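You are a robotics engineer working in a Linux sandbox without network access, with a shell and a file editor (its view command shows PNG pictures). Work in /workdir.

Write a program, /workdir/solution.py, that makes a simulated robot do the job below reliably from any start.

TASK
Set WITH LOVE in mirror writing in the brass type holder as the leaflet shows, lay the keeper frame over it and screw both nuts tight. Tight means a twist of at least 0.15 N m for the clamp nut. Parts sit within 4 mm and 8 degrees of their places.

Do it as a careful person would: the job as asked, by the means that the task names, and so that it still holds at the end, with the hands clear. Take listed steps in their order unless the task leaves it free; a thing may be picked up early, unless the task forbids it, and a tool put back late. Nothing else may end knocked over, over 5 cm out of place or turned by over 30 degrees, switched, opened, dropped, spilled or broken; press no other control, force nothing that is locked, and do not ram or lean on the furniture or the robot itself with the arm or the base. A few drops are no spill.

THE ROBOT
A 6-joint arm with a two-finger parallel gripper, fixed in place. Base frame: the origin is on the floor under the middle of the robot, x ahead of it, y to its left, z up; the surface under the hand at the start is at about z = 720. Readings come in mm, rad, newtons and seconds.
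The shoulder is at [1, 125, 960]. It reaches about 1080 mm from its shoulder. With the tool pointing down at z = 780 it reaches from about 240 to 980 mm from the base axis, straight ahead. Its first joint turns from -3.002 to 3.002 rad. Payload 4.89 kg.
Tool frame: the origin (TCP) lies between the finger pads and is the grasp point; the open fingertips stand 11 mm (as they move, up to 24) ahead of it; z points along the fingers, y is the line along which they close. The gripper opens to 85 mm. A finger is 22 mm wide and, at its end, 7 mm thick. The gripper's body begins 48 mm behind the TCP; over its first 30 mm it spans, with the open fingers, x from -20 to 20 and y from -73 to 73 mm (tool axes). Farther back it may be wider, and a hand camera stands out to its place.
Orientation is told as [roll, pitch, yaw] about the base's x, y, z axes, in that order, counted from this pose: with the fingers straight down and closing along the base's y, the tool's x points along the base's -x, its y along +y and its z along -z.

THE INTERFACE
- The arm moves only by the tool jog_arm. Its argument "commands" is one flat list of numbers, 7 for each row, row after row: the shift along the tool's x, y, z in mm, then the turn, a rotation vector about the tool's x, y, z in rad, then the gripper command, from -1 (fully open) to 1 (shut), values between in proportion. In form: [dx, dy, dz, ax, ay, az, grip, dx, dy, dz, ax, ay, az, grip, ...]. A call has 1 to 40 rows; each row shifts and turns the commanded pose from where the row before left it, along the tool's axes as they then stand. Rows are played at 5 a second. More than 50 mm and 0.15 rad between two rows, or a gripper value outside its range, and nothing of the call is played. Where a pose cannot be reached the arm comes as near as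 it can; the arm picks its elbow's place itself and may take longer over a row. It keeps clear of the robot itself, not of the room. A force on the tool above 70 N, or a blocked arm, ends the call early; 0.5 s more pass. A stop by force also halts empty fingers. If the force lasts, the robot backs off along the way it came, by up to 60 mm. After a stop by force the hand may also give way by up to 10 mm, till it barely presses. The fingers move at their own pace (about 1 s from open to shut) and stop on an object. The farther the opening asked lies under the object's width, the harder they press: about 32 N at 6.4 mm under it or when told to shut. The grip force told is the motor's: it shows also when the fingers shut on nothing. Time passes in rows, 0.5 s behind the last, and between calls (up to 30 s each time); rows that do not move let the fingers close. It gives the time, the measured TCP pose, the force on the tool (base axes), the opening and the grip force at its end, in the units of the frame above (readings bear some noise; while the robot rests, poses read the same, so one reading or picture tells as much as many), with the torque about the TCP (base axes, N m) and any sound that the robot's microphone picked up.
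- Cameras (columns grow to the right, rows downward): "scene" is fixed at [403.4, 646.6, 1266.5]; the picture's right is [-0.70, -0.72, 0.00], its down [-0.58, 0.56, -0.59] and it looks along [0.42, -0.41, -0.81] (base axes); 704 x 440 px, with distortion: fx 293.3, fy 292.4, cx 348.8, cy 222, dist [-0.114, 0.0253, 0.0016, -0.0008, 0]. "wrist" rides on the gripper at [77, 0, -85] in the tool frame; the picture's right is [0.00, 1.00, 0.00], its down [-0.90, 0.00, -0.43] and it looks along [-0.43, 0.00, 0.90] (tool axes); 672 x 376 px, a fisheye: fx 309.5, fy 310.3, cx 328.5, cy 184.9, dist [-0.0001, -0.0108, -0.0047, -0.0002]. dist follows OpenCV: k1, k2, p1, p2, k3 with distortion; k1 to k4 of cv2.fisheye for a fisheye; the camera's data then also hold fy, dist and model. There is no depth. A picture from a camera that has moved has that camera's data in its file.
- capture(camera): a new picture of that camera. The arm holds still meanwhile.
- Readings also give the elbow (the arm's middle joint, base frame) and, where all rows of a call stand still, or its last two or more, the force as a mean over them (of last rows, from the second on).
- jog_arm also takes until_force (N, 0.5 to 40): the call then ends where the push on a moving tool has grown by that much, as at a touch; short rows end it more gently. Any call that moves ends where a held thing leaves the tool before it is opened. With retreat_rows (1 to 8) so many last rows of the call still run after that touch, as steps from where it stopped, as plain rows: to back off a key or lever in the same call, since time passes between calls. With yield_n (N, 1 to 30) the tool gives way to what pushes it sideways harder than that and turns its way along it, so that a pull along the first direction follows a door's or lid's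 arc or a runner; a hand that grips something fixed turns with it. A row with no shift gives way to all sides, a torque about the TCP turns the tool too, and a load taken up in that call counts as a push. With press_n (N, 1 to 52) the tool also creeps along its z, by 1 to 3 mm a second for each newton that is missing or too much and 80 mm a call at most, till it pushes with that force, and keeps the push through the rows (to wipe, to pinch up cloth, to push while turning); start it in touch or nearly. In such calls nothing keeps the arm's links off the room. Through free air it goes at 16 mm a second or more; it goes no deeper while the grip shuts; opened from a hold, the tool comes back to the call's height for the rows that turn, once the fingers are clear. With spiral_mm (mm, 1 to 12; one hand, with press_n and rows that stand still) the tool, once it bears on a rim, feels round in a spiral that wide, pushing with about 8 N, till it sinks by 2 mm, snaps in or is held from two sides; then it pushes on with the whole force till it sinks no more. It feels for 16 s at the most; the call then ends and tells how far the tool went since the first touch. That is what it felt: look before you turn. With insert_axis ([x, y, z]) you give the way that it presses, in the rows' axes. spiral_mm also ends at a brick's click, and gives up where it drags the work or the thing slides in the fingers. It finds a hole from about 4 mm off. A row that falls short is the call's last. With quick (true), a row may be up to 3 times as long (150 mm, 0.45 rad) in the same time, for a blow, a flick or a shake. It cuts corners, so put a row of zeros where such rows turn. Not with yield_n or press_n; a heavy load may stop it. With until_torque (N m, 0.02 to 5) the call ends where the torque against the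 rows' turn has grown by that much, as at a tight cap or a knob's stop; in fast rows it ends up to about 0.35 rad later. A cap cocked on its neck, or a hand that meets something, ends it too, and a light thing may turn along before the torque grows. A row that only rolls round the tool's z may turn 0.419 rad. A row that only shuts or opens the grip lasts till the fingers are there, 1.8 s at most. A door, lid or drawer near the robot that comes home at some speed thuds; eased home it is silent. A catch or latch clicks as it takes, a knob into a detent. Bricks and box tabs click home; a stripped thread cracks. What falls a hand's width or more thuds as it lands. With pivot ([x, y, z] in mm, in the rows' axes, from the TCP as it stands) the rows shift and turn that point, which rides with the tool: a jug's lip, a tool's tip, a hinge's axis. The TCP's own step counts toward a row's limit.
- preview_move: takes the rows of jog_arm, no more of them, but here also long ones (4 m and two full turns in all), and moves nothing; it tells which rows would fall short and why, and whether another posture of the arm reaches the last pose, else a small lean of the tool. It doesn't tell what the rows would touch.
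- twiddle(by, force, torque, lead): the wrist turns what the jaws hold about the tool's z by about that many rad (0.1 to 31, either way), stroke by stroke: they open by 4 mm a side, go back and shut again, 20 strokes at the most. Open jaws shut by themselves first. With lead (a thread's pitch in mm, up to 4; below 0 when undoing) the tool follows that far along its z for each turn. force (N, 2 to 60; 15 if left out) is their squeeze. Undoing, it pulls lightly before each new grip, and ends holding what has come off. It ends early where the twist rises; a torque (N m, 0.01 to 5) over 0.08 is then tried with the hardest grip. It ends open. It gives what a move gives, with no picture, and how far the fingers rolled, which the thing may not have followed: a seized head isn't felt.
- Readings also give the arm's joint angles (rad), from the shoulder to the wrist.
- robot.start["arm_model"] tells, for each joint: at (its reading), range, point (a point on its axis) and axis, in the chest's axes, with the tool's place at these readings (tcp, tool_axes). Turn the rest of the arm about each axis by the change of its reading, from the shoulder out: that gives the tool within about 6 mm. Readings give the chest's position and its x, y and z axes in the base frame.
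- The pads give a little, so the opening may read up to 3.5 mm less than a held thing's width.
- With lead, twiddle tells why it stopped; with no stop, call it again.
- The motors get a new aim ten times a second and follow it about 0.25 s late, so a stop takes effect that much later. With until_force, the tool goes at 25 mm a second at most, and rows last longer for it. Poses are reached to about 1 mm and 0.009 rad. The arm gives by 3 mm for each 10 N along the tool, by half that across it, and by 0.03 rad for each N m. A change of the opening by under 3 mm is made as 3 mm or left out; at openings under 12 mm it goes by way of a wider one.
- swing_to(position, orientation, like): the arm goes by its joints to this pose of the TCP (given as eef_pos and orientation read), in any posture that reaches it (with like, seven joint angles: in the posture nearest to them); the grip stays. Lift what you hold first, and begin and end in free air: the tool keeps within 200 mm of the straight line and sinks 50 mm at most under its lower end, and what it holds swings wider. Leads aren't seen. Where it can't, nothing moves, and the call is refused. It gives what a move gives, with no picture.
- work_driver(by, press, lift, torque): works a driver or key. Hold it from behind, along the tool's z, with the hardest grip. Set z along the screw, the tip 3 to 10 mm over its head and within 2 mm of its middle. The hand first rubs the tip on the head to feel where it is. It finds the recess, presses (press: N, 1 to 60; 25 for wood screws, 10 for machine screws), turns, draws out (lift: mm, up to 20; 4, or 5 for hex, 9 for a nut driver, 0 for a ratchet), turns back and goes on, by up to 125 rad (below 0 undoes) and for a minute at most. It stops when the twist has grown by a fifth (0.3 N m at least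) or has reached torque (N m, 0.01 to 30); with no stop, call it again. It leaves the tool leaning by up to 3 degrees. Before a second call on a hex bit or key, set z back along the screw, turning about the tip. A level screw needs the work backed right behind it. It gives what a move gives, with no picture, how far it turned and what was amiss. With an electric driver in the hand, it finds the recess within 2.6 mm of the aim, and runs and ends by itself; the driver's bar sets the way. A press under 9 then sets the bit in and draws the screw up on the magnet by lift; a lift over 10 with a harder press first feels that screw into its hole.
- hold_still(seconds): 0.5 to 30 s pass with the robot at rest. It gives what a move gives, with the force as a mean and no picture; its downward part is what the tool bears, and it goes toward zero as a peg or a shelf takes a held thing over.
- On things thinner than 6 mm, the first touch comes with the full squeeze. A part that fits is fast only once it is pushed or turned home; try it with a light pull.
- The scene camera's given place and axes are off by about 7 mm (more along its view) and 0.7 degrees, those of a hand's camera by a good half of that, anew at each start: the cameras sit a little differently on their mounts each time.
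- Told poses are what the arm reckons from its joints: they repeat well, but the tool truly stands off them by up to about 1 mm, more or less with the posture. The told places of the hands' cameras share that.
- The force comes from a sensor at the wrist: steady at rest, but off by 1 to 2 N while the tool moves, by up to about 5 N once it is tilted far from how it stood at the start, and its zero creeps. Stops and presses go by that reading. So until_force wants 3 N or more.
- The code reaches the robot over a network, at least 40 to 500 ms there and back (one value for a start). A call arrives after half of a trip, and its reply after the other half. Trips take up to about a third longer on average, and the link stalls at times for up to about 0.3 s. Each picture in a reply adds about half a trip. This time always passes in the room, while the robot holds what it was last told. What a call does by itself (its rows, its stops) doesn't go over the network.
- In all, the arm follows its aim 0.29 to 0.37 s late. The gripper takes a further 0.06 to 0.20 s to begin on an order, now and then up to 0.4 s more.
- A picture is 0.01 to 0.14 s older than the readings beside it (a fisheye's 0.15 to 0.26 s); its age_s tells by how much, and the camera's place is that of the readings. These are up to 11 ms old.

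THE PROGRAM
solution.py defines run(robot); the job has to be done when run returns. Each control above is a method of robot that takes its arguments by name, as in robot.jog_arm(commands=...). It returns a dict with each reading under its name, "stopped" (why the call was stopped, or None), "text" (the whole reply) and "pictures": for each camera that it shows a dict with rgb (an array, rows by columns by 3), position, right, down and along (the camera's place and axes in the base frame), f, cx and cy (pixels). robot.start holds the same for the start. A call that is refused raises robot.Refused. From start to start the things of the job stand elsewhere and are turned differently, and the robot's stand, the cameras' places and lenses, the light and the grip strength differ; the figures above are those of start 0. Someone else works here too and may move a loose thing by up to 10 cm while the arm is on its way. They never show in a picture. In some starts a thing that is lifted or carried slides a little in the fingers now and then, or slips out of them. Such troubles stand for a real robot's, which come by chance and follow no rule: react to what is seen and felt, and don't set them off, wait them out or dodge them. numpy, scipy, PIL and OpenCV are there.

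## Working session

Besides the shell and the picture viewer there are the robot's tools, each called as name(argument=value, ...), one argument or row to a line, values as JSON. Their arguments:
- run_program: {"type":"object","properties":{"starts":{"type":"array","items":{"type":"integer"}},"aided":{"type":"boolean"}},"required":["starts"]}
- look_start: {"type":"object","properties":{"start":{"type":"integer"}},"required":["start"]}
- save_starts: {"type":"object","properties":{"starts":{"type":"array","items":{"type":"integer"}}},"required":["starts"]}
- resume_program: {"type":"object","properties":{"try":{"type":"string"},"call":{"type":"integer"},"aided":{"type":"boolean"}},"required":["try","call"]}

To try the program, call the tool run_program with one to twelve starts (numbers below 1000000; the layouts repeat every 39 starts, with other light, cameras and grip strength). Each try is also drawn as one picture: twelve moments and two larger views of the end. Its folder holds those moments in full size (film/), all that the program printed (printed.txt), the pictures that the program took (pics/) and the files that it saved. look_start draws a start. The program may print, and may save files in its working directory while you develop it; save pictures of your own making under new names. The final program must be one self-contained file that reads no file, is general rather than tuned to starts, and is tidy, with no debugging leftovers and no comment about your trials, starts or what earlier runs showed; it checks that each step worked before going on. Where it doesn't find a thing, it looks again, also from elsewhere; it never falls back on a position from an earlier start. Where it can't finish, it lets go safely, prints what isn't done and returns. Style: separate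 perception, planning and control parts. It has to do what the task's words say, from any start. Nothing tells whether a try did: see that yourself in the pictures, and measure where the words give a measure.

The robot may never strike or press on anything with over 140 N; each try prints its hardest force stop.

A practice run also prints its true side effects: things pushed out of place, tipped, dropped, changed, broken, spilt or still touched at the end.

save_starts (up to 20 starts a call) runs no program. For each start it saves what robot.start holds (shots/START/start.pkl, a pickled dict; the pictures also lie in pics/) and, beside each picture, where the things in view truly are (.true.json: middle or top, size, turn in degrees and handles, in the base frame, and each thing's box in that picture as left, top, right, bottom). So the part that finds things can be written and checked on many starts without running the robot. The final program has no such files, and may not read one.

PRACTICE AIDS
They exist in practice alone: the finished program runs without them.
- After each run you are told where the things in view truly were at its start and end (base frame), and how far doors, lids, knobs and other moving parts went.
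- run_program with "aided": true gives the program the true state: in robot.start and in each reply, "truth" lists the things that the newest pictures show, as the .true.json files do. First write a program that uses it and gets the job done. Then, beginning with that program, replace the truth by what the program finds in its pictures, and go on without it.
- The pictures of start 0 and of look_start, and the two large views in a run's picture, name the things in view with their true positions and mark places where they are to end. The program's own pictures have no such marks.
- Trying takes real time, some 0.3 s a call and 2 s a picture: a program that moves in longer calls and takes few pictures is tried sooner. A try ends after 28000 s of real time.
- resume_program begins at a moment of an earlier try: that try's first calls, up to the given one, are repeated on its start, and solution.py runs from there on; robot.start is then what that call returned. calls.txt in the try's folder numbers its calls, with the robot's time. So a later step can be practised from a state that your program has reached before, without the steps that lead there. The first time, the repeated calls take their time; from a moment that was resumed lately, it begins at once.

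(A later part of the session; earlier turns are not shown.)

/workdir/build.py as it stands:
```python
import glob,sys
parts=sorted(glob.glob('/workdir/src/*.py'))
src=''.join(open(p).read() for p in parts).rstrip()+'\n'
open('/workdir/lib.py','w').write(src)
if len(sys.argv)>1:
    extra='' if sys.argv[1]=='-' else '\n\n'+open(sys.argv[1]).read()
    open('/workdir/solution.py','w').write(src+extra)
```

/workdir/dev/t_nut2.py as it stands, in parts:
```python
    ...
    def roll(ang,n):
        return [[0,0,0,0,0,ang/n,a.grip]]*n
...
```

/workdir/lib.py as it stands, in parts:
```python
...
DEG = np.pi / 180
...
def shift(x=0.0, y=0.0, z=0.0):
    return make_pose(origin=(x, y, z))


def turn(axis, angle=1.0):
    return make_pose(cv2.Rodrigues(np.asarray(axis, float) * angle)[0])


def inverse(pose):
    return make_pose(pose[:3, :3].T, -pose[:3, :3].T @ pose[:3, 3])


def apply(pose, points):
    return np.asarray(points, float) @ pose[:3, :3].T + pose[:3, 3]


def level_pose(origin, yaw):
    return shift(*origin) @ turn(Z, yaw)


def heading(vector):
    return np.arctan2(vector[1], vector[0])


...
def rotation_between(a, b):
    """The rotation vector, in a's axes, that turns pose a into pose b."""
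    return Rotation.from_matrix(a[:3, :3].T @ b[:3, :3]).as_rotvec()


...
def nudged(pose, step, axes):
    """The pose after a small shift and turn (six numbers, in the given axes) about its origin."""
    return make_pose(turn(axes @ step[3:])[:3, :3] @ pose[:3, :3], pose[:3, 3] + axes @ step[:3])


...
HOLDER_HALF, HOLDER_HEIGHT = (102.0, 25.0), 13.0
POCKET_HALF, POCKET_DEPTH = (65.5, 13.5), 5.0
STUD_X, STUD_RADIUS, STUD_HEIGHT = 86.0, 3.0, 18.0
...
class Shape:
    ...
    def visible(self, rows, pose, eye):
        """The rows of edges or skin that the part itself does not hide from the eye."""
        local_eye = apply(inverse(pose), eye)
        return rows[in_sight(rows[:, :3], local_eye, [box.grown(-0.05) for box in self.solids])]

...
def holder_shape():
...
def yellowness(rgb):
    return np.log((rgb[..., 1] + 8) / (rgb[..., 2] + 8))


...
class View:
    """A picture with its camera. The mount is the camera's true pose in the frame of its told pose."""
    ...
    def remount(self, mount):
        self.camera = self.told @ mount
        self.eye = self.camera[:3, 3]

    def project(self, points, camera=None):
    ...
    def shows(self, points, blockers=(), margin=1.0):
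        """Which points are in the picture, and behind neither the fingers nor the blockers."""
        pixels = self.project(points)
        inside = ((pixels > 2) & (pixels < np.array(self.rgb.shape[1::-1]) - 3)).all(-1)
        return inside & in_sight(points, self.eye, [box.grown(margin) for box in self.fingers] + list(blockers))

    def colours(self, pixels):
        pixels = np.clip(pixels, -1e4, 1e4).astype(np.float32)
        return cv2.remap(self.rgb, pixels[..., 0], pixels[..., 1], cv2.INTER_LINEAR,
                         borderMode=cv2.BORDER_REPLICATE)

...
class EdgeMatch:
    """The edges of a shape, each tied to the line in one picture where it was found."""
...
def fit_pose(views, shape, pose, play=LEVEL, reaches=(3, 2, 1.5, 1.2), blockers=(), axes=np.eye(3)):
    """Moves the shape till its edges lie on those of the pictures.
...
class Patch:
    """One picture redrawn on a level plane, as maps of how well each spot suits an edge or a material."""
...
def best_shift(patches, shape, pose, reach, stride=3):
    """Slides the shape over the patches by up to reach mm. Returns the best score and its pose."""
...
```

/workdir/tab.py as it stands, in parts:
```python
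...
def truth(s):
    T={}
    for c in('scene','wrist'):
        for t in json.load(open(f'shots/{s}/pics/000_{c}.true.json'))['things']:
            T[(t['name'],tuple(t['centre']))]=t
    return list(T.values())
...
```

resume_program(
  try="015_start22",
  call=204,
  aided=true,
)

```text
start 22: the program ran to its end; ended at 560 s after 88 calls; force stops 0; side effects: none; picture: runs/016_start22/film.png
truly, at the start (base frame, mm): letter w slug middle [748.0, 188.0, 741.0], turned -15.0 degrees; letter i slug middle [630.0, 291.0, 741.0], turned -137.0 degrees; letter t slug middle [489.0, 317.0, 741.0], turned -123.0 degrees; letter h slug middle [520.0, 340.0, 741.0], turned -114.0 degrees; spacer slug middle [584.0, 323.0, 738.0], turned 46.0 degrees; letter l slug middle [419.0, 483.0, 741.0], turned -62.0 degrees; letter o slug middle [359.0, 440.0, 741.0], turned -29.0 degrees; letter v slug middle [438.0, 412.0, 741.0], turned 148.0 degrees; letter e slug middle [621.0, 208.0, 741.0], turned 85.0 degrees; keeper frame middle [640.0, 499.0, 742.0], turned -45.0 degrees; clamp nut middle [477.0, 605.0, 749.0], turned -45.0 degrees; clamp nut middle [746.0, 336.0, 749.0], turned -45.0 degrees; type holder middle [562.0, 421.0, 745.0], turned -45.0 degrees; type kit board middle [569.0, 428.0, 733.0], turned -45.0 degrees; letter n slug middle [449.0, 520.0, 741.0], turned -45.0 degrees; letter k slug middle [367.0, 509.0, 741.0], turned -45.0 degrees
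truly, at the end (base frame, mm): letter w slug middle [740.0, 286.0, 741.0], turned -17.0 degrees; letter i slug middle [606.0, 378.0, 749.0], turned -45.0 degrees; letter t slug middle [598.0, 386.0, 749.0], turned -45.0 degrees; letter h slug middle [587.0, 397.0, 749.0], turned -45.0 degrees; spacer slug middle [578.0, 406.0, 746.0], turned -45.0 degrees; letter l slug middle [572.0, 412.0, 749.0], turned -45.0 degrees; letter o slug middle [561.0, 423.0, 749.0], turned -45.0 degrees; letter v slug middle [549.0, 435.0, 749.0], turned -45.0 degrees; letter e slug middle [539.0, 445.0, 749.0], turned -45.0 degrees; keeper frame middle [563.0, 421.0, 746.0], turned -45.0 degrees; clamp nut middle [477.0, 605.0, 749.0], turned -45.0 degrees; clamp nut middle [623.0, 360.0, 756.0], turned -101.0 degrees; type holder middle [563.0, 421.0, 745.0], turned -45.0 degrees; type kit board middle [569.0, 428.0, 733.0], turned -45.0 degrees; letter n slug middle [449.0, 520.0, 741.0], turned -45.0 degrees; foil type leaflet middle [758.0, 617.0, 853.0], turned -45.0 degrees
m [86.55 -0.28 40.1 ] F [-0.09  0.04  0.16] M [ 0.01 -0.    0.08] 20.8 43.1  534.9
    +0.04 [86.62 -0.21 40.1 ] yaw -3.06 aim [86.55 -0.28 40.1 ] F [ 0.19 -0.11  0.06] M [-0.01  0.05  0.07] 20.8 43.1  536.2
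    +0.04 [86.62 -0.21 40.1 ] yaw -3.10 aim [86.55 -0.28 40.1 ] F [-0.66 -0.11  0.06] M [ 0.01 -0.06  0.13] 20.8 43.8  537.5
    +0.04 [86.62 -0.21 40.1 ] yaw -3.14 aim [86.55 -0.28 40.1 ] F [-0.23 -0.25  0.26] M [ 0.03 -0.    0.13] 20.8 43.6  538.8
    +0.04 [86.62 -0.21 40.1 ] yaw 3.10 aim [86.55 -0.28 40.1 ] F [-0.02 -0.32  0.46] M [0.04 0.01 0.16] 20.8 43.4  540.1
    +0.04 [86.62 -0.21 40.1 ] yaw 3.06 aim [86.55 -0.28 40.1 ] F [ 0.05 -0.11  0.46] M [-0.01  0.02  0.16] 20.8 43.8  541.3
    +0.04 [86.62 -0.21 40.1 ] yaw 3.02 aim [86.55 -0.28 40.1 ] F [-0.45 -0.46  0.66] M [ 0.06 -0.01  0.19] 20.8 44.0  542.6
    +0.04 [86.62 -0.21 40.1 ] yaw 2.98 aim [86.55 -0.28 40.1 ] F [-0.3  -0.18 -0.04] M [-0.05 -0.04  0.24] 20.8 43.8  543.9
    +0.04 [86.55 -0.28 40.1 ] yaw 2.95 aim [86.55 -0.28 40.1 ] F [-0.23 -0.11  0.06] M [0.01 0.01 0.26] 21.2 43.6  545.2
    +0.04 [86.55 -0.28 40.1 ] yaw 2.91 aim [86.55 -0.28 40.1 ] F [-0.02 -0.04  0.16] M [ 0.01 -0.01  0.27] 21.2 43.7  546.5
    +0.04 [86.69 -0.28 40.1 ] yaw 2.87 aim [86.55 -0.28 40.1 ] F [-0.02 -0.04  0.16] M [-0.04 -0.03  0.35] 21.2 44.1  547.8
    +0.04 [86.62 -0.21 40.1 ] yaw 2.83 aim [86.55 -0.28 40.1 ] F [0.33 0.6  0.26] M [-0.04  0.02  0.31] 21.2 43.8  549.1
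    +0.04 [86.55 -0.28 40.1 ] yaw 2.79 aim [86.55 -0.28 40.1 ] F [-0.3  -0.18 -0.04] M [-0.03  0.01  0.4 ] 21.2 44.5  550.4
    +0.04 [86.48 -0.21 40.1 ] yaw 2.75 aim [86.55 -0.28 40.1 ] F [-0.52  0.04  0.36] M [-0.08  0.01  0.39] 21.2 43.9  551.6
    +0.04 [86.48 -0.21 40.1 ] yaw 2.71 aim [86.55 -0.28 40.1 ] F [-0.09 -0.25  0.36] M [ 0.01 -0.02  0.45] 21.6 43.1  552.9
    +0.04 [86.41 -0.28 40.1 ] yaw 2.67 aim [86.55 -0.28 40.1 ] F [-0.09 -0.25  0.36] M [0.02 0.02 0.38] 21.6 44.1  554.2
    +0.04 [86.34 -0.21 40.1 ] yaw 2.63 aim [86.55 -0.28 40.1 ] F [-0.37 -0.11  0.86] M [ 0.04 -0.05  0.33] 21.6 44.5  555.5
    +0.04 [86.34 -0.21 40.1 ] yaw 2.59 aim [86.55 -0.28 40.1 ] F [-0.02  0.11  0.36] M [-0.01  0.03  0.28] 21.6 43.7  556.8
   truth [('letter i slug', [606.0, 378.0, 749.0], -45.0, 0), ('clamp nut', [477.0, 605.0, 749.0], -45.0, 0), ('clamp nut', [623.0, 360.0, 756.0], -101.0, 0)]
   truth [('letter i slug', [606.0, 378.0, 749.0], -45.0, 0), ('clamp nut', [477.0, 605.0, 749.0], -45.0, 0), ('clamp nut', [623.0, 360.0, 756.0], -101.0, 0)]
```

```bash
cd /workdir && cut -c1-200 runs/016_start22/printed.txt | sed 's/aim \[[^]]*\]//' | head -36; cp runs/016_start22/film.png v.png
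```

```text
dict_keys(['stopped', 'text', 't', 'eef_pos', 'orientation', 'ft_force', 'mean force', 'moment', 'grip_width', 'gripper_force', 'joint angles', 'elbow', 'chest position', 'chest axes', 'fingers rolled
start [86.48 -0.49 40.1 ] yaw -2.65  F [0. 0. 0.] M [0. 0. 0.] 26.0 0.1  434.6
   truth [('letter i slug', [606.0, 378.0, 749.0], -45.0, 0), ('clamp nut', [477.0, 605.0, 749.0], -45.0, 0), ('clamp nut', [623.0, 360.0, 758.0], -44.0, 0)]
stroke 0 [86.41 -0.42 40.  ] yaw 2.64  F [-0.09  0.18  0.16] M [-0.01  0.01  0.01] 21.6 43.4  438.8
stroke 1 [86.55 -0.42 40.  ] yaw 2.64  F [-0.3   0.53  0.46] M [-0.04 -0.01  0.02] 22.1 44.3  445.6
stroke 2 [86.55 -0.42 40.  ] yaw 2.64  F [-0.73  0.53  0.06] M [-0.06 -0.06  0.04] 21.2 43.9  451.8
stroke 3 [86.55 -0.42 40.  ] yaw 2.64  F [-0.16  0.25  0.46] M [-0.03  0.01  0.01] 22.1 43.6  459.4
stroke 4 [86.55 -0.42 39.9 ] yaw 2.64  F [-0.37  0.32  0.26] M [-0.01 -0.01  0.02] 21.2 43.9  465.9
stroke 5 [86.48 -0.35 39.9 ] yaw 2.64  F [-0.02  0.25  0.16] M [0.01 0.02 0.05] 22.1 44.1  472.7
stroke 6 [86.48 -0.35 39.9 ] yaw 2.64  F [-0.23 -0.25  0.16] M [ 0.01 -0.01  0.02] 21.6 43.6  480.2
stroke 7 [86.48 -0.35 39.9 ] yaw 2.64  F [0.19 0.18 0.16] M [0.01 0.06 0.01] 21.6 43.7  486.9
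stroke 8 [86.55 -0.28 39.9 ] yaw 2.64  F [-0.16  0.11  0.06] M [ 0.06 -0.    0.  ] 22.1 43.4  493.2
stroke 9 [86.55 -0.28 39.9 ] yaw 2.64  F [-0.37  0.32  0.36] M [-0.   -0.03  0.01] 20.8 44.2  499.6
stroke 10 [86.55 -0.28 39.9 ] yaw 2.64  F [-0.45  0.25  0.36] M [ 0.03 -0.01  0.02] 22.1 43.9  505.7
stroke 11 [86.48 -0.21 39.8 ] yaw 2.64  F [-0.23 -0.11 -0.14] M [ 0.01 -0.01  0.01] 21.6 44.0  512.9
stroke 12 [86.41 -0.14 39.8 ] yaw 2.64  F [0.33 0.32 0.16] M [-0.    0.1   0.04] 21.6 43.8  519.2
stroke 13 [86.55 -0.28 40.1 ] yaw -2.71  F [-0.09 -0.39  0.36] M [ 0.02 -0.02 -0.05] 21.6 44.2 stopped in row 2:  524.6
stopped in row 2: the torque grew by the amount asked; the commanded pose is now the measured one
    +0.04 [86.62 -0.21 40.1 ] yaw -2.74  F [-0.45 -0.32  0.16] M [-0.01 -0.04  0.01] 21.2 43.4  525.9
    +0.04 [86.62 -0.21 40.1 ] yaw -2.78  F [ 0.12 -0.32  0.36] M [0.01 0.05 0.04] 21.2 43.6  527.2
    +0.04 [86.62 -0.21 40.1 ] yaw -2.82  F [-0.09 -0.39  0.06] M [0.05 0.01 0.04] 21.2 44.2  528.5
    +0.04 [86.62 -0.21 40.1 ] yaw -2.86  F [-0.3   0.11  0.46] M [-0.02 -0.04  0.04] 21.2 43.7  529.8
    +0.04 [86.62 -0.21 40.1 ] yaw -2.90  F [-0.37 -0.53 -0.04] M [ 0.08 -0.04  0.04] 21.2 43.7  531.0
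    +0.04 [86.62 -0.21 40.1 ] yaw -2.94  F [-0.02  0.25  0.16] M [ 0.03 -0.04  0.02] 21.2 43.7  532.3
    +0.04 [86.62 -0.21 40.1 ] yaw -2.98  F [-0.59 -0.18  0.46] M [ 0.02 -0.06  0.05] 21.2 43.7  533.6
    +0.04 [86.62 -0.21 40.1 ] yaw -3.02  F [-0.09  0.04  0.16] M [ 0.01 -0.    0.08] 20.8 43.1  534.9
    +0.04 [86.62 -0.21 40.1 ] yaw -3.06  F [ 0.19 -0.11  0.06] M [-0.01  0.05  0.07] 20.8 43.1  536.2
    +0.04 [86.62 -0.21 40.1 ] yaw -3.10  F [-0.66 -0.11  0.06] M [ 0.01 -0.06  0.13] 20.8 43.8  537.5
    +0.04 [86.62 -0.21 40.1 ] yaw -3.14  F [-0.23 -0.25  0.26] M [ 0.03 -0.    0.13] 20.8 43.6  538.8
    +0.04 [86.62 -0.21 40.1 ] yaw 3.10  F [-0.02 -0.32  0.46] M [0.04 0.01 0.16] 20.8 43.4  540.1
    +0.04 [86.62 -0.21 40.1 ] yaw 3.06  F [ 0.05 -0.11  0.46] M [-0.01  0.02  0.16] 20.8 43.8  541.3
    +0.04 [86.62 -0.21 40.1 ] yaw 3.02  F [-0.45 -0.46  0.66] M [ 0.06 -0.01  0.19] 20.8 44.0  542.6
    +0.04 [86.62 -0.21 40.1 ] yaw 2.98  F [-0.3  -0.18 -0.04] M [-0.05 -0.04  0.24] 20.8 43.8  543.9
    +0.04 [86.55 -0.28 40.1 ] yaw 2.95  F [-0.23 -0.11  0.06] M [0.01 0.01 0.26] 21.2 43.6  545.2
    +0.04 [86.55 -0.28 40.1 ] yaw 2.91  F [-0.02 -0.04  0.16] M [ 0.01 -0.01  0.27] 21.2 43.7  546.5
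    +0.04 [86.69 -0.28 40.1 ] yaw 2.87  F [-0.02 -0.04  0.16] M [-0.04 -0.03  0.35] 21.2 44.1  547.8
```

```bash
cd /workdir
sed -i 's/POCKET_HALF, POCKET_DEPTH = (65.5, 13.5), 5.0/POCKET_HALF, POCKET_DEPTH = (65.5, 13.5), 5.85/' src/b_kit.py
cat > src/d_find.py <<'EOF'


# ======================================================================================
# Perception: finding the holder and the loose parts
# ======================================================================================

def level_grid(frame, half, step):
    """Points on a frame's x-y plane, as rows along x and columns along y."""
    xs, ys = (np.arange(-size, size + step / 2, step) for size in half)
    return apply(frame, xs[:, None, None] * X + ys[None, :, None] * Y)


def sight_holder(view, centre, half, step):
    """Seeks a yellow bar of the holder's size on a duller ground. Returns its contrast and pose."""
    best = (0.0, None)
    length, width = HOLDER_HALF
    for yaw in np.arange(-90, 90, 1.5 * step) * DEG:
        points = level_grid(level_pose(centre, yaw), (half, half), step)
        yellow = np.where(view.shows(points), yellowness(view.colours(view.project(points))), np.nan)
        bar = cv2.blur(np.nan_to_num(yellow, nan=-0.5), (round(1.7 * width / step), round(0.45 * length / step)))
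        strip = cv2.blur(np.nan_to_num(yellow, nan=0.3), (round(14 / step), round(0.45 * length / step)))

        def beside(image, x, y):
            return np.roll(image, (round(x / step), round(y / step)), (0, 1))

        stations = np.linspace(-0.75, 0.75, 4) * length
        inside = np.array([beside(bar, x, 0) for x in stations])
        around = np.array([beside(strip, x, s * (width + 12)) for x in stations for s in (-1, 1)])
        contrast = (inside.min(0) + inside.mean(0)) / 2 - around.mean(0) - around.std(0)
        if contrast.max() > best[0]:
            spot = points[np.unravel_index(contrast.argmax(), contrast.shape)]
            away = spot @ turn(Z, yaw)[:3, 1] > 0
            best = (float(contrast.max()), level_pose(spot, yaw if away else yaw + np.pi))
    return best


def fit_holder(view, guess):
    """The holder's pose as this one picture shows it, and the share of its edges that were found."""
    patch = Patch(view, guess[:3, 3], 135, guess, step=1.0)
    tries = [best_shift([patch], holder_shape(), shift(z=z) @ guess @ turn(Z, yaw * DEG), 16, 1)
             for z in (-9, -6, -3, 0, 3, 6, 9) for yaw in (-3, -1.5, 0, 1.5, 3)]
    start = max(tries, key=lambda found: found[0])[1]
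    return fit_pose([view], holder_shape(), start, (5, 5, 5, 0.01, 0.01, 0.1), (4, 3, 2, 1.5, 1.2))


def calibrate(views, poses, height=None):
    """Finds the camera's mount and the holder's pose that explain several pictures together.

    The poses are the holder's as each picture shows it. A height that was felt pins the holder's z.
    """
    guess = level_pose(np.mean([pose[:3, 3] for pose in poses], axis=0), heading(poses[0][:3, 0]))
    guess[2, 3] = guess[2, 3] if height is None else height
    play = np.array([5, 5, 6, 0.01, 0.01, 0.01, 50, 50, 20 if height is None else 0.01, 0.002, 0.002, 0.5])

    def unpack(values):
        return nudged(np.eye(4), values[:6], np.eye(3)), nudged(guess, values[6:], np.eye(3))

    values = np.zeros(12)
    for _ in range(3):
        matches = [EdgeMatch(view, holder_shape(), pose, 1.5) for view, pose in zip(views, poses)]

        def misses(trial):
            mount, holder = unpack(trial)
            return np.concatenate([match.strength * match.misses(holder, match.view.told @ mount)
                                   for match in matches] + [trial / play])

        values = least_squares(misses, values, loss="soft_l1", f_scale=0.4, x_scale=play).x
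        mount, holder = unpack(values)
        for view in views:
            view.remount(mount)
        poses = [holder] * len(views)
    return mount, level_pose(holder[:3, 3], heading(holder[:3, 0])), float(np.median(np.abs(misses(values))))
EOF
cat > dev/common.py <<'EOF'
import sys,pickle,time,glob,json
sys.path.insert(0,'/workdir')
from lib import *
np.set_printoptions(precision=2,suppress=True,linewidth=200)
STARTS=[5,6,12,13,18,19,21,23,32,33,34,35]
def load(s): return pickle.load(open(f'/workdir/runs/006_start{s}/data.pkl','rb'))
def kind_of(name):
    return ' ' if name=='spacer slug' else name.split()[1].upper() if 'slug' in name else None
def draw(view,items,centre=None,half=60,scale=4):
    """items: (shape,pose,colour)"""
    im=np.clip(view.rgb[...,::-1],0,255).astype(np.uint8)
    o=np.zeros(2)
    if centre is not None:
        c=np.round(view.project(np.array([centre],float))[0]).astype(int)
        im=cv2.getRectSubPix(im,(2*half+1,2*half+1),(float(np.clip(c[0],-999,999)),float(np.clip(c[1],-999,999)))); o=c-half
    im=cv2.resize(im,None,fx=scale,fy=scale,interpolation=cv2.INTER_CUBIC)
    for shape,pose,col in items:
        rows=shape.visible(shape.edges,pose,view.eye)
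        P=apply(pose,rows[:,:3]); P=P[view.shows(P)]
        for p in (view.project(P)-o+.5)*scale-.5:
            cv2.circle(im,(int(p[0]*4),int(p[1]*4)),4,col,-1,cv2.LINE_AA,2)
    return im
def montage(ims,cols,out='/workdir/v.png'):
    H=max(i.shape[0] for i in ims);W=max(i.shape[1] for i in ims)
    M=np.zeros(((len(ims)+cols-1)//cols*H,cols*W,3),np.uint8)
    for k,i in enumerate(ims): M[k//cols*H:k//cols*H+i.shape[0],k%cols*W:k%cols*W+i.shape[1]]=i
    cv2.imwrite(out,M)
def label(im,text):
    cv2.putText(im,text,(3,14),0,0.45,(0,0,0),3); cv2.putText(im,text,(3,14),0,0.45,(255,255,255),1); return im
EOF
cat > dev/c_sight.py <<'EOF'
from common import *
import tab
for s in list(range(0,39,2))+[44,83]:
    st=pickle.load(open(f'shots/{s}/start.pkl','rb'))
    T=[t for t in tab.truth(s) if t['name']=='keeper frame'][0]
    h=np.array(T['centre'][:2])-110*np.array([.707,.707])
    o=''
    for cam in('wrist','scene'):
        t=time.time()
        v=View(st['pictures'][cam],opening=85 if cam=='wrist' else None)
        c,p=sight_holder(v,(400,300,743),700,6)
        o+=' | %s %.2f %s %.0f  %.1fs'%(cam,c,p[:2,3]-h,heading(p[:3,0])/DEG,time.time()-t)
    print(s,np.array(st['eef_pos']),o)
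EOF
python3 build.py && PYTHONPATH=dev python3 dev/c_sight.py
```

```text
Traceback (most recent call last):
  File "/workdir/dev/c_sight.py", line 1, in <module>
    from common import *
  File "/workdir/dev/common.py", line 3, in <module>
    from lib import *
  File "/workdir/lib.py", line 9, in <module>
    import cv2
ModuleNotFoundError: No module named 'cv2'
```

```bash
cd /workdir && python3 dev/c_sight.py
```

```text
0 [ 483.8  350.2 1076.1]  | wrist 0.44 [-3.48 -2.37] -45  0.8s | scene 0.39 [ 13.49 -10.86] -45  0.2s
2 [ 179.8  587.1 1062.5]  | wrist 0.30 [ 7.12 -2.37] -45  0.7s | scene 0.22 [-18.34  -2.37] -45  0.2s
4 [ 626.1  -33.8 1006.4]  | wrist 0.28 [  5.07 -13.04] -45  0.7s | scene 0.34 [-11.9   -4.55] -45  0.2s
6 [ 435.2  317.4 1067.4]  | wrist 0.29 [ 0.83 -6.68] -45  0.7s | scene 0.36 [ 5.07 23.02] -45  0.2s
8 [533.  172.  983.4]  | wrist 0.07 [-86.09  77.12] -45  0.7s | scene 0.13 [-189.13  690.17] 27  0.2s
10 [ 187.7  611.8 1074.1]  | wrist 0.30 [ 2.94 -0.31] -45  0.7s | scene 0.25 [-18.27 -30.01] -45  0.1s
12 [ 124.2  435.9 1016.2]  | wrist 0.16 [-52.21  48.48] -45  0.7s | scene 0.38 [-1.3  -2.44] -45  0.2s
14 [ 503.1  -96.  1059.3]  | wrist 0.29 [ 1.88 -4.62] -45  0.7s | scene 0.38 [-2.36 -0.38] -45  0.1s
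16 [380.8 444.8 968.4]  | wrist 0.32 [-7.66  1.81] -45  0.7s | scene 0.17 [  0.83 -40.62] -45  0.2s
18 [ 322.8  405.1 1000.2]  | wrist 0.32 [ 0.76 -3.49] -45  0.7s | scene 0.15 [38.94 51.66] -45  0.2s
20 [248.3 573.  990.7]  | wrist 0.30 [-11.97   0.75] -45  0.7s | scene 0.18 [-602.47 -149.47] -63  0.1s
22 [ 536.6  337.2 1040.2]  | wrist 0.42 [ 1.82 -2.44] -45  0.7s | scene 0.24 [-2.42 10.29] -45  0.1s
24 [ 549.2  111.8 1061.9]  | wrist 0.29 [ 8.19 -5.55] -45  0.7s | scene 0.20 [-8.78 -5.55] -45  0.2s
26 [ 105.   465.2 1013.5]  | wrist 0.33 [-9.85  0.75] -45  0.7s | scene 0.18 [  2.88 -11.98] -45  0.1s
28 [434.7  10.8 968.2]  | wrist 0.29 [-0.36 -7.74] -45  0.7s | scene 0.35 [ 3.88 -3.49] -45  0.2s
30 [ 256.9  506.9 1039.7]  | wrist 0.33 [9.25 4.99] -45  0.7s | scene 0.17 [-3.48  9.23] -45  0.1s
32 [ 192.9  482.1 1027.7]  | wrist 0.33 [-3.48  0.75] -45  0.7s | scene 0.40 [ 0.76 -3.49] -45  0.2s
34 [ 543.    36.5 1034.8]  | wrist 0.29 [1.88 0.75] -45  0.7s | scene 0.14 [ -2.36 -11.98] -45  0.1s
36 [ 530.6   61.8 1067. ]  | wrist 0.29 [ 8.19 -5.55] -45  0.7s | scene 0.29 [-0.3  11.42] -45  0.1s
38 [ 293.4  509.3 1017. ]  | wrist 0.35 [-0.3   6.05] -45  0.7s | scene 0.26 [-13.03 -15.16] -45  0.2s
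44 [ 384.5  354.7 1061.3]  | wrist 0.05 [  11.49 -133.89] -45  0.7s | scene 0.31 [3.01 1.87] -45  0.2s
83 [ 278.3  345.  1031.4]  | wrist 0.08 [ 25.06 -39.92] -54  0.7s | scene 0.12 [ 4.01 10.36] -45  0.2s
```

```bash
cd /workdir && cat > dev/c_cal.py <<'EOF'
from common import *
out={}
ims=[]
for s in STARTS:
    d=load(s); t=time.time()
    tr=d[4]['truth']['type holder']
    v0=View(d[0]['pic'],opening=85)
    c,g=sight_holder(v0,(*tr['centre'][:2],743)+np.array([30,-20,0]),200,2)
    views=[View(e['pic'],opening=85) for e in d[1:5]]
    fits=[fit_holder(v,g) for v in views]
    t1=time.time()-t
    m,h,r=calibrate(views,[f[0] for f in fits])
    m2,h2,r2=calibrate(views,[h]*4,743.0)
    print(s,'%.2f'%c,g[:2,3]-tr['centre'][:2],'%.1f'%(heading(g[:3,0])/DEG),[round(f[1],2) for f in fits],'mount',m[:3,3],1000*rotation_between(np.eye(4),m),'holder',h[:3,3]-(tr['centre'][:2]+[743]),'%.2f'%(heading(h[:3,0])/DEG),'%.2f %.2f'%(r,r2),'%.1f %.1f'%(t1,time.time()-t))
    out[s]=(m2,h2)
    if s in(5,13,21): ims+=[draw(v,[(holder_shape(),h2,(0,0,255))],h2[:3,3],165,2) for v in views[1:]]
pickle.dump(out,open('dev/cal.pkl','wb'))
montage(ims,3)
EOF
python3 dev/c_cal.py
```

```text
5 0.15 [ 21.08 -28.03] -48.0 [0.72, 0.55, 0.62, 0.69] mount [ 4.4   9.08 -8.58] [12.02 -9.63  6.58] holder [  9.39 -10.37  14.9 ] -46.00 0.28 0.29 2.1 2.3
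6 0.44 [-3.94 -3.03] -45.0 [0.94, 0.88, 0.33, 1.0] mount [ 1.65  0.65 10.86] [-7.82  1.97 -2.82] holder [ 0.08 -0.81 -0.23] -45.10 0.26 0.26 1.9 2.1
12 0.42 [-5.36  4.04] -45.0 [0.9, 0.71, 0.42, 0.97] mount [-0.79 -1.19  1.94] [-1.64 -1.08  0.35] holder [ 0.6  -0.87  0.4 ] -45.00 0.26 0.28 1.8 2.0
13 0.44 [-1.11 -0.2 ] -45.0 [0.97, 0.87, 0.36, 0.99] mount [ 0.52 -2.3   6.42] [-2.97 12.88  8.1 ] holder [-0.7   0.24  2.73] -45.17 0.23 0.24 1.8 2.0
18 0.42 [ 0.3  -1.62] -45.0 [0.91, 0.82, 0.34, 0.94] mount [ 3.76  0.13 11.92] [-2.57  2.16  9.7 ] holder [-0.07  1.46  0.11] -45.09 0.25 0.25 1.8 2.0
19 0.45 [-6.77  5.46] -45.0 [0.97, 0.96, 0.76, 0.98] mount [-3.27 -2.03  8.04] [-10.2    1.88  -2.62] holder [-0.58  0.35 -0.12] -44.84 0.23 0.22 1.8 2.0
21 0.45 [-2.53 -1.62] -45.0 [0.99, 0.9, 0.81, 0.99] mount [-0.96  2.21 -0.06] [ 0.01 -0.81  5.58] holder [-0.33  0.36  0.22] -45.45 0.25 0.25 2.0 2.2
23 0.43 [ 1.72 -3.03] -45.0 [0.98, 0.82, 0.98, 0.98] mount [2.83 0.93 2.13] [ 4.86 -0.25  1.95] holder [-0.72 -0.85 -0.36] -45.31 0.26 0.27 1.9 2.0
32 0.45 [0.3  1.21] -45.0 [0.95, 0.91, 0.97, 1.0] mount [ 0.32 -0.28 -8.63] [ 6.48 -0.03  1.04] holder [-0.66  0.39  0.71] -45.03 0.24 0.26 1.9 2.1
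33 0.42 [-3.94 -5.86] -45.0 [0.98, 0.87, 0.99, 0.98] mount [-3.04 -0.25 -1.4 ] [-14.27  12.99  -4.45] holder [-0.95 -0.01  0.18] -44.63 0.25 0.26 2.0 2.2
34 0.44 [-2.53  4.04] -45.0 [0.96, 0.86, 0.99, 0.98] mount [-1.92 -3.39  2.75] [-10.06  -0.25  -1.59] holder [0.18 0.96 1.73] -44.67 0.28 0.35 1.9 2.2
35 0.46 [3.13 1.21] -45.0 [0.96, 0.86, 0.99, 0.99] mount [ 0.58 -1.25  2.04] [ 2.63  2.98 17.73] holder [0.63 0.23 1.25] -45.46 0.24 0.29 1.8 2.0
```

View /workdir/v.png

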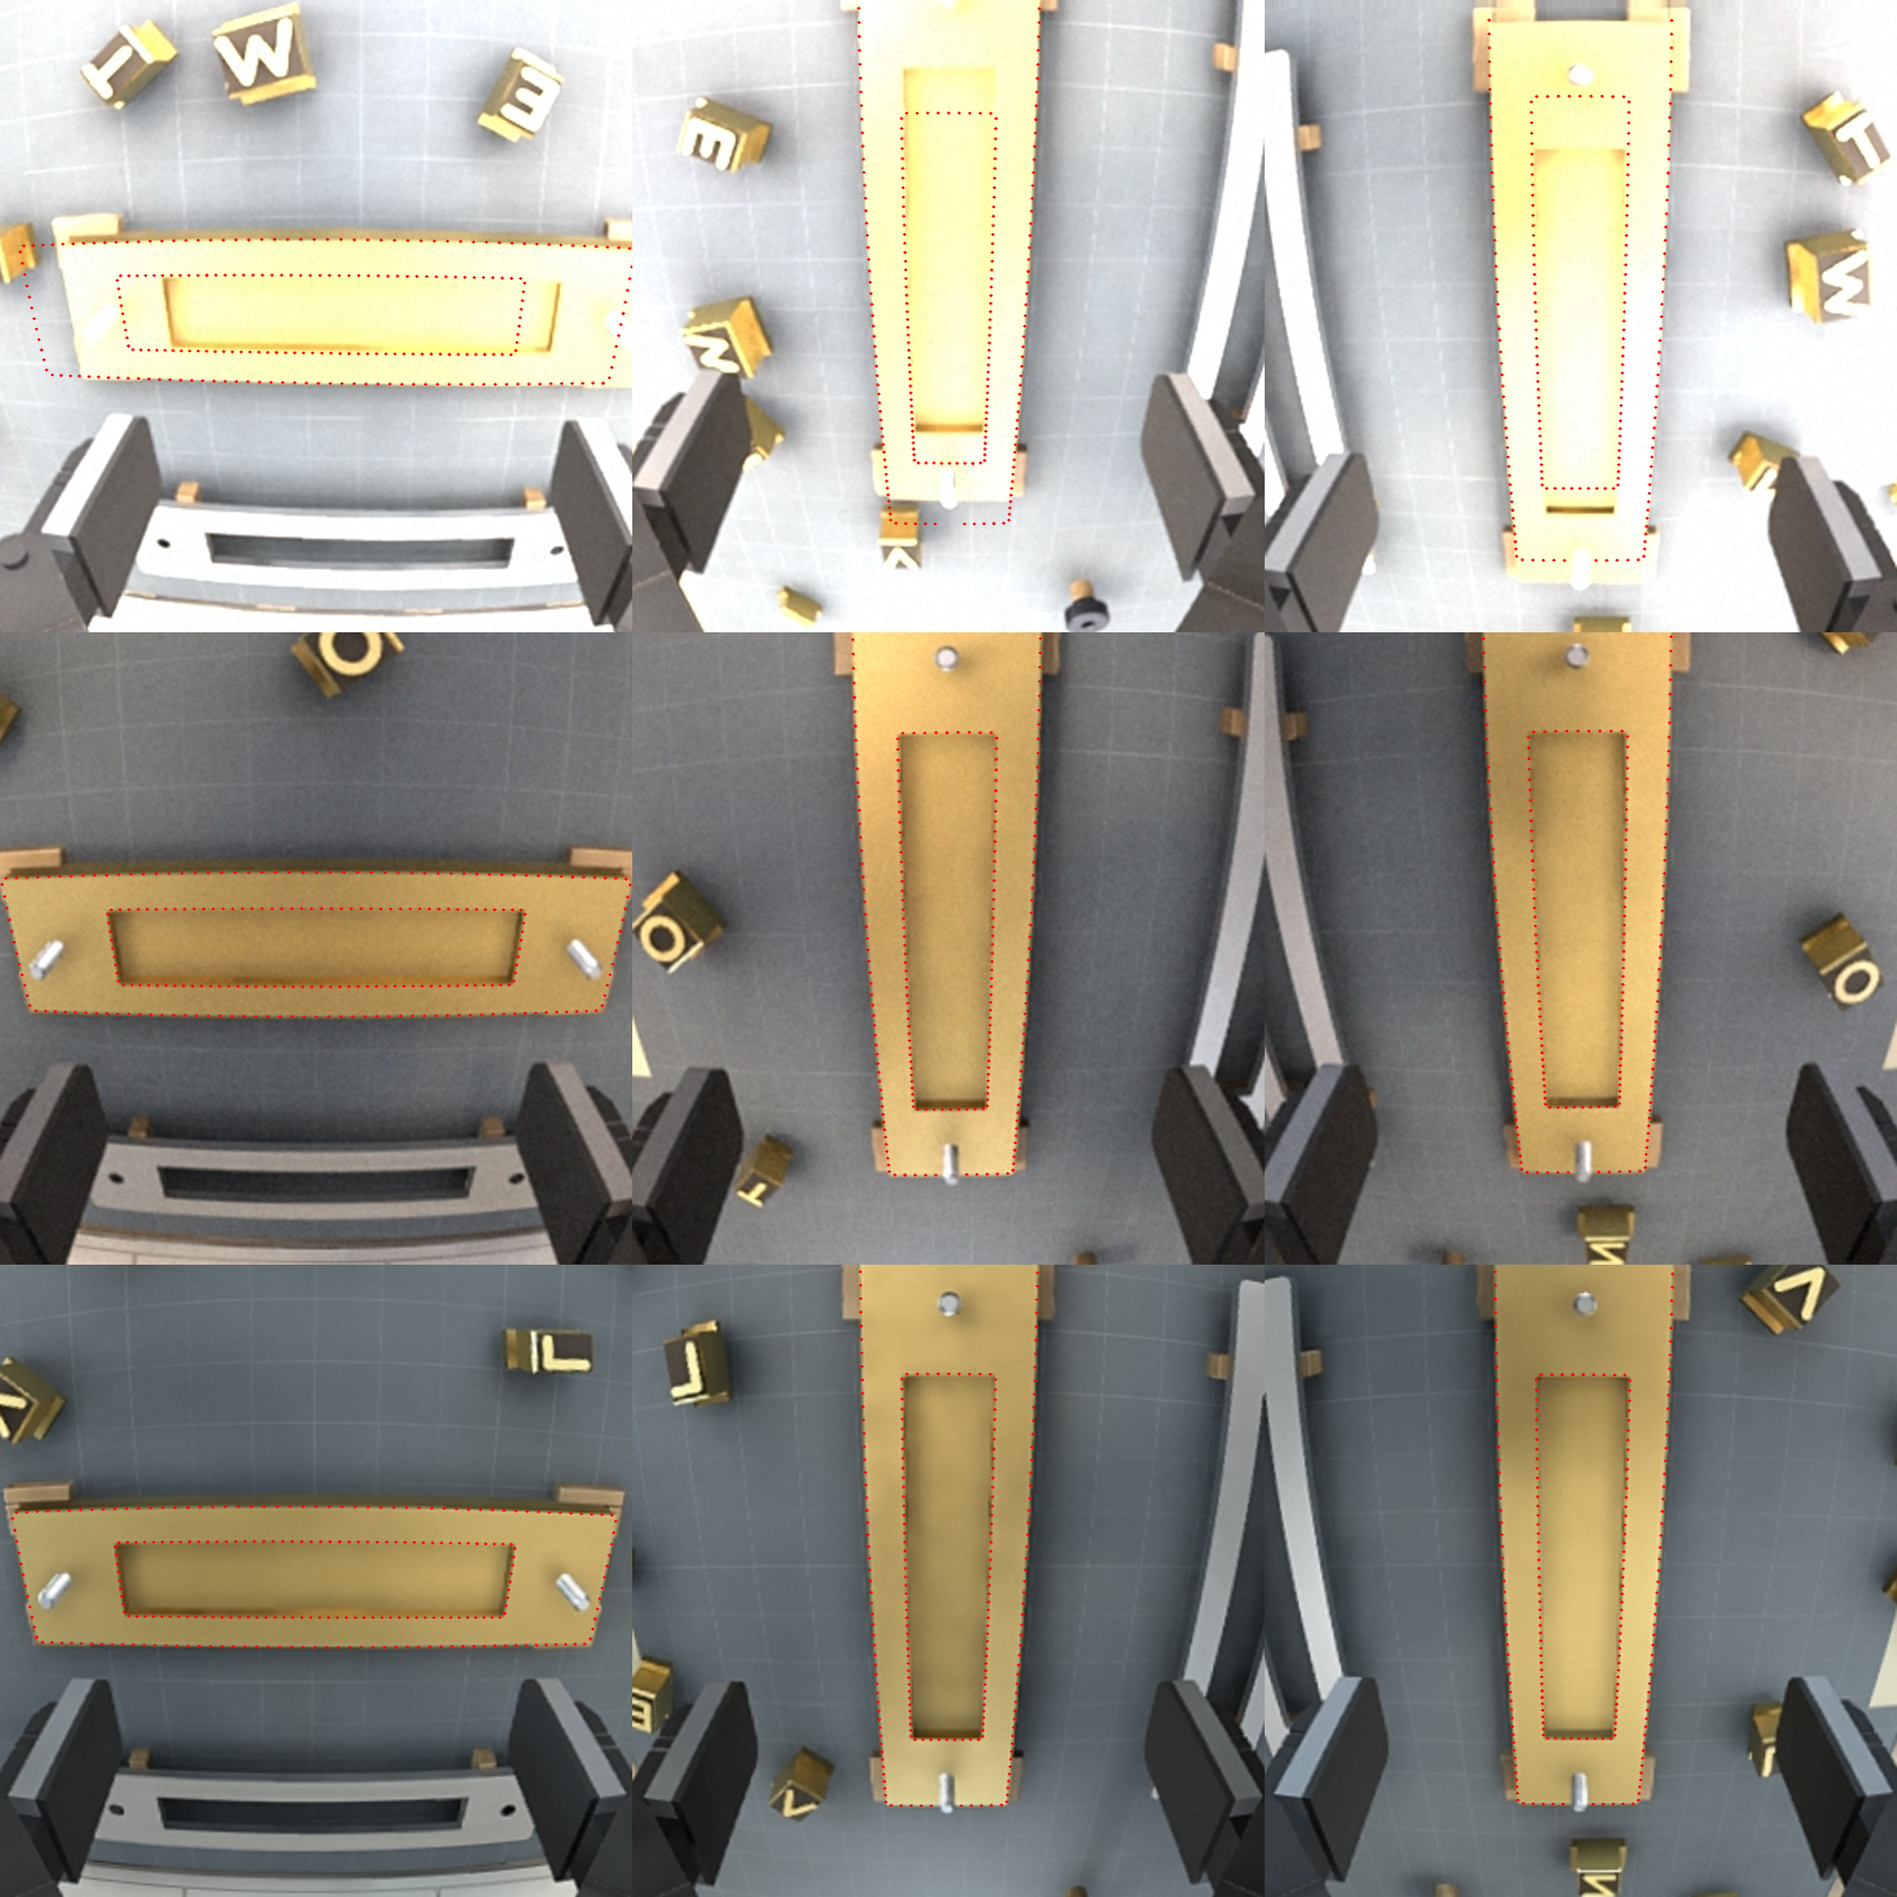

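```bash
cd /workdir && python3 - <<'EOF'
p='/workdir/src/d_find.py'
s=open(p).read()
i=s.index("    patch = Patch(view, guess[:3, 3], 135"); j=s.index("def calibrate")
s=s[:i]+'''    patch = Patch(view, guess[:3, 3], 160, guess, step=1.0)
    tries = [best_shift([patch], holder_shape(), shift(z=z) @ guess @ turn(Z, yaw * DEG), 44, 2)
             for z in (-12, -8, -4, 0, 4, 8, 12) for yaw in (-4, -2, 0, 2, 4)]
    fits = [fit_pose([view], holder_shape(), start, (5, 5, 5, 0.01, 0.01, 0.1), (4, 3, 2, 1.5, 1.2))
            for _, start in sorted(tries, key=lambda found: -found[0])[:6]]
    return max(fits, key=lambda fit: fit[1])


'''+s[j:]
open(p,'w').write(s)
EOF
python3 build.py && python3 dev/c_cal.py
```

```text
5 0.15 [ 21.08 -28.03] -48.0 [0.82, 0.6, 0.76, 0.77] mount [ 2.65  3.83 -3.2 ] [  1.17   0.01 -11.91] holder [-0.31 -0.3   7.49] -44.89 0.43 0.44 3.2 3.5
6 0.44 [-3.94 -3.03] -45.0 [0.94, 0.88, 0.79, 1.0] mount [ 1.66  0.65 10.86] [-7.8   1.92 -2.74] holder [ 0.08 -0.81 -0.23] -45.11 0.26 0.26 3.2 3.5
12 0.42 [-5.36  4.04] -45.0 [0.98, 0.84, 0.71, 0.97] mount [-0.79 -1.19  1.95] [-1.64 -1.07  0.38] holder [ 0.6  -0.87  0.39] -45.00 0.26 0.28 3.1 3.3
13 0.44 [-1.11 -0.2 ] -45.0 [0.97, 0.87, 0.81, 0.99] mount [ 0.39 -2.78  7.5 ] [-4.36 13.56  3.9 ] holder [-0.92  0.5   2.07] -44.94 0.22 0.24 3.1 3.3
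18 0.42 [ 0.3  -1.62] -45.0 [0.91, 0.82, 0.95, 0.94] mount [ 3.8   0.13 11.92] [-2.55  1.92 10.33] holder [-0.07  1.46  0.11] -45.13 0.25 0.25 3.0 3.2
19 0.45 [-6.77  5.46] -45.0 [0.97, 0.96, 0.77, 0.98] mount [-3.27 -2.03  8.04] [-10.21   1.88  -2.63] holder [-0.58  0.35 -0.12] -44.84 0.23 0.22 3.1 3.3
21 0.45 [-2.53 -1.62] -45.0 [0.99, 0.9, 0.81, 0.99] mount [-0.96  2.21 -0.05] [ 0.01 -0.78  5.34] holder [-0.34  0.36  0.21] -45.44 0.26 0.25 3.1 3.3
23 0.43 [ 1.72 -3.03] -45.0 [0.98, 0.84, 0.98, 0.98] mount [2.83 0.94 2.13] [ 4.88 -0.23  1.89] holder [-0.72 -0.85 -0.36] -45.31 0.27 0.27 3.1 3.3
32 0.45 [0.3  1.21] -45.0 [0.95, 0.92, 0.97, 1.0] mount [ 0.32 -0.28 -8.63] [ 6.47 -0.03  1.06] holder [-0.66  0.39  0.71] -45.04 0.23 0.26 3.1 3.4
33 0.42 [-3.94 -5.86] -45.0 [0.98, 0.87, 0.81, 0.98] mount [-3.05 -0.25 -1.4 ] [-14.27  13.    -4.48] holder [-0.95 -0.01  0.18] -44.62 0.25 0.26 3.0 3.2
34 0.44 [-2.53  4.04] -45.0 [0.96, 0.86, 0.99, 0.98] mount [-2.01 -3.39  2.76] [-10.09   0.18  -2.69] holder [0.18 0.96 1.74] -44.61 0.28 0.34 3.1 3.3
35 0.46 [3.13 1.21] -45.0 [0.96, 0.86, 0.99, 0.99] mount [ 0.58 -1.25  2.04] [ 2.63  2.96 17.72] holder [0.63 0.23 1.25] -45.46 0.24 0.29 2.9 3.2
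```

```bash
cd /workdir && cat > dev/c_cal2.py <<'EOF'
from common import *
cal=pickle.load(open('dev/cal.pkl','rb'))
ims=[]
for s in (5,12,34):
    d=load(s); m,h=cal[s]
    for e in d[1:5]:
        v=View(e['pic'],m,85)
        p,sup=fit_pose([v],holder_shape(),h,(5,5,5,.01,.01,.1))
        q=inverse(h)@p
        print(s,q[:3,3],1000*rotation_between(h,p),sup)
        for x in(-70,70):
            ims.append(draw(v,[(holder_shape(),h,(0,0,255))],apply(h,[x,0,0]),60,2))
montage(ims,8)
EOF
python3 dev/c_cal2.py
```

```text
5 [-0.98 -4.15 11.05] [ 6.63 -0.13 -2.93] 0.825490415096283
5 [-1.09  0.2  -0.85] [ 7.96 -9.81 -0.71] 0.575700044631958
5 [0.17 0.03 0.73] [0.78 6.53 1.29] 0.742106556892395
5 [-0.21  0.12  0.68] [-1.91 -1.86 -2.11] 0.7642978429794312
12 [ 0.04 -0.09  0.08] [-0.5   0.48  0.26] 0.9774954319000244
12 [ 0.1  -0.08  0.31] [ 3.09 -0.52  0.24] 0.8402614593505859
12 [0.1  0.04 0.31] [-0.16  1.48  0.65] 0.9739128947257996
12 [-0.25  0.05  0.  ] [-2.21 -4.32 -0.93] 0.9650505185127258
34 [-0.1  -0.39 -0.97] [ 2.15  3.57 -1.57] 0.9649973511695862
34 [-0.02  0.1   0.86] [8.63 2.   0.25] 0.8648809194564819
34 [ 0.01 -0.    0.12] [ 0.33  1.76 -1.65] 0.9822206497192383
34 [ 0.05 -0.    0.29] [ 0.67 -0.82  1.5 ] 0.9770530462265015
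```

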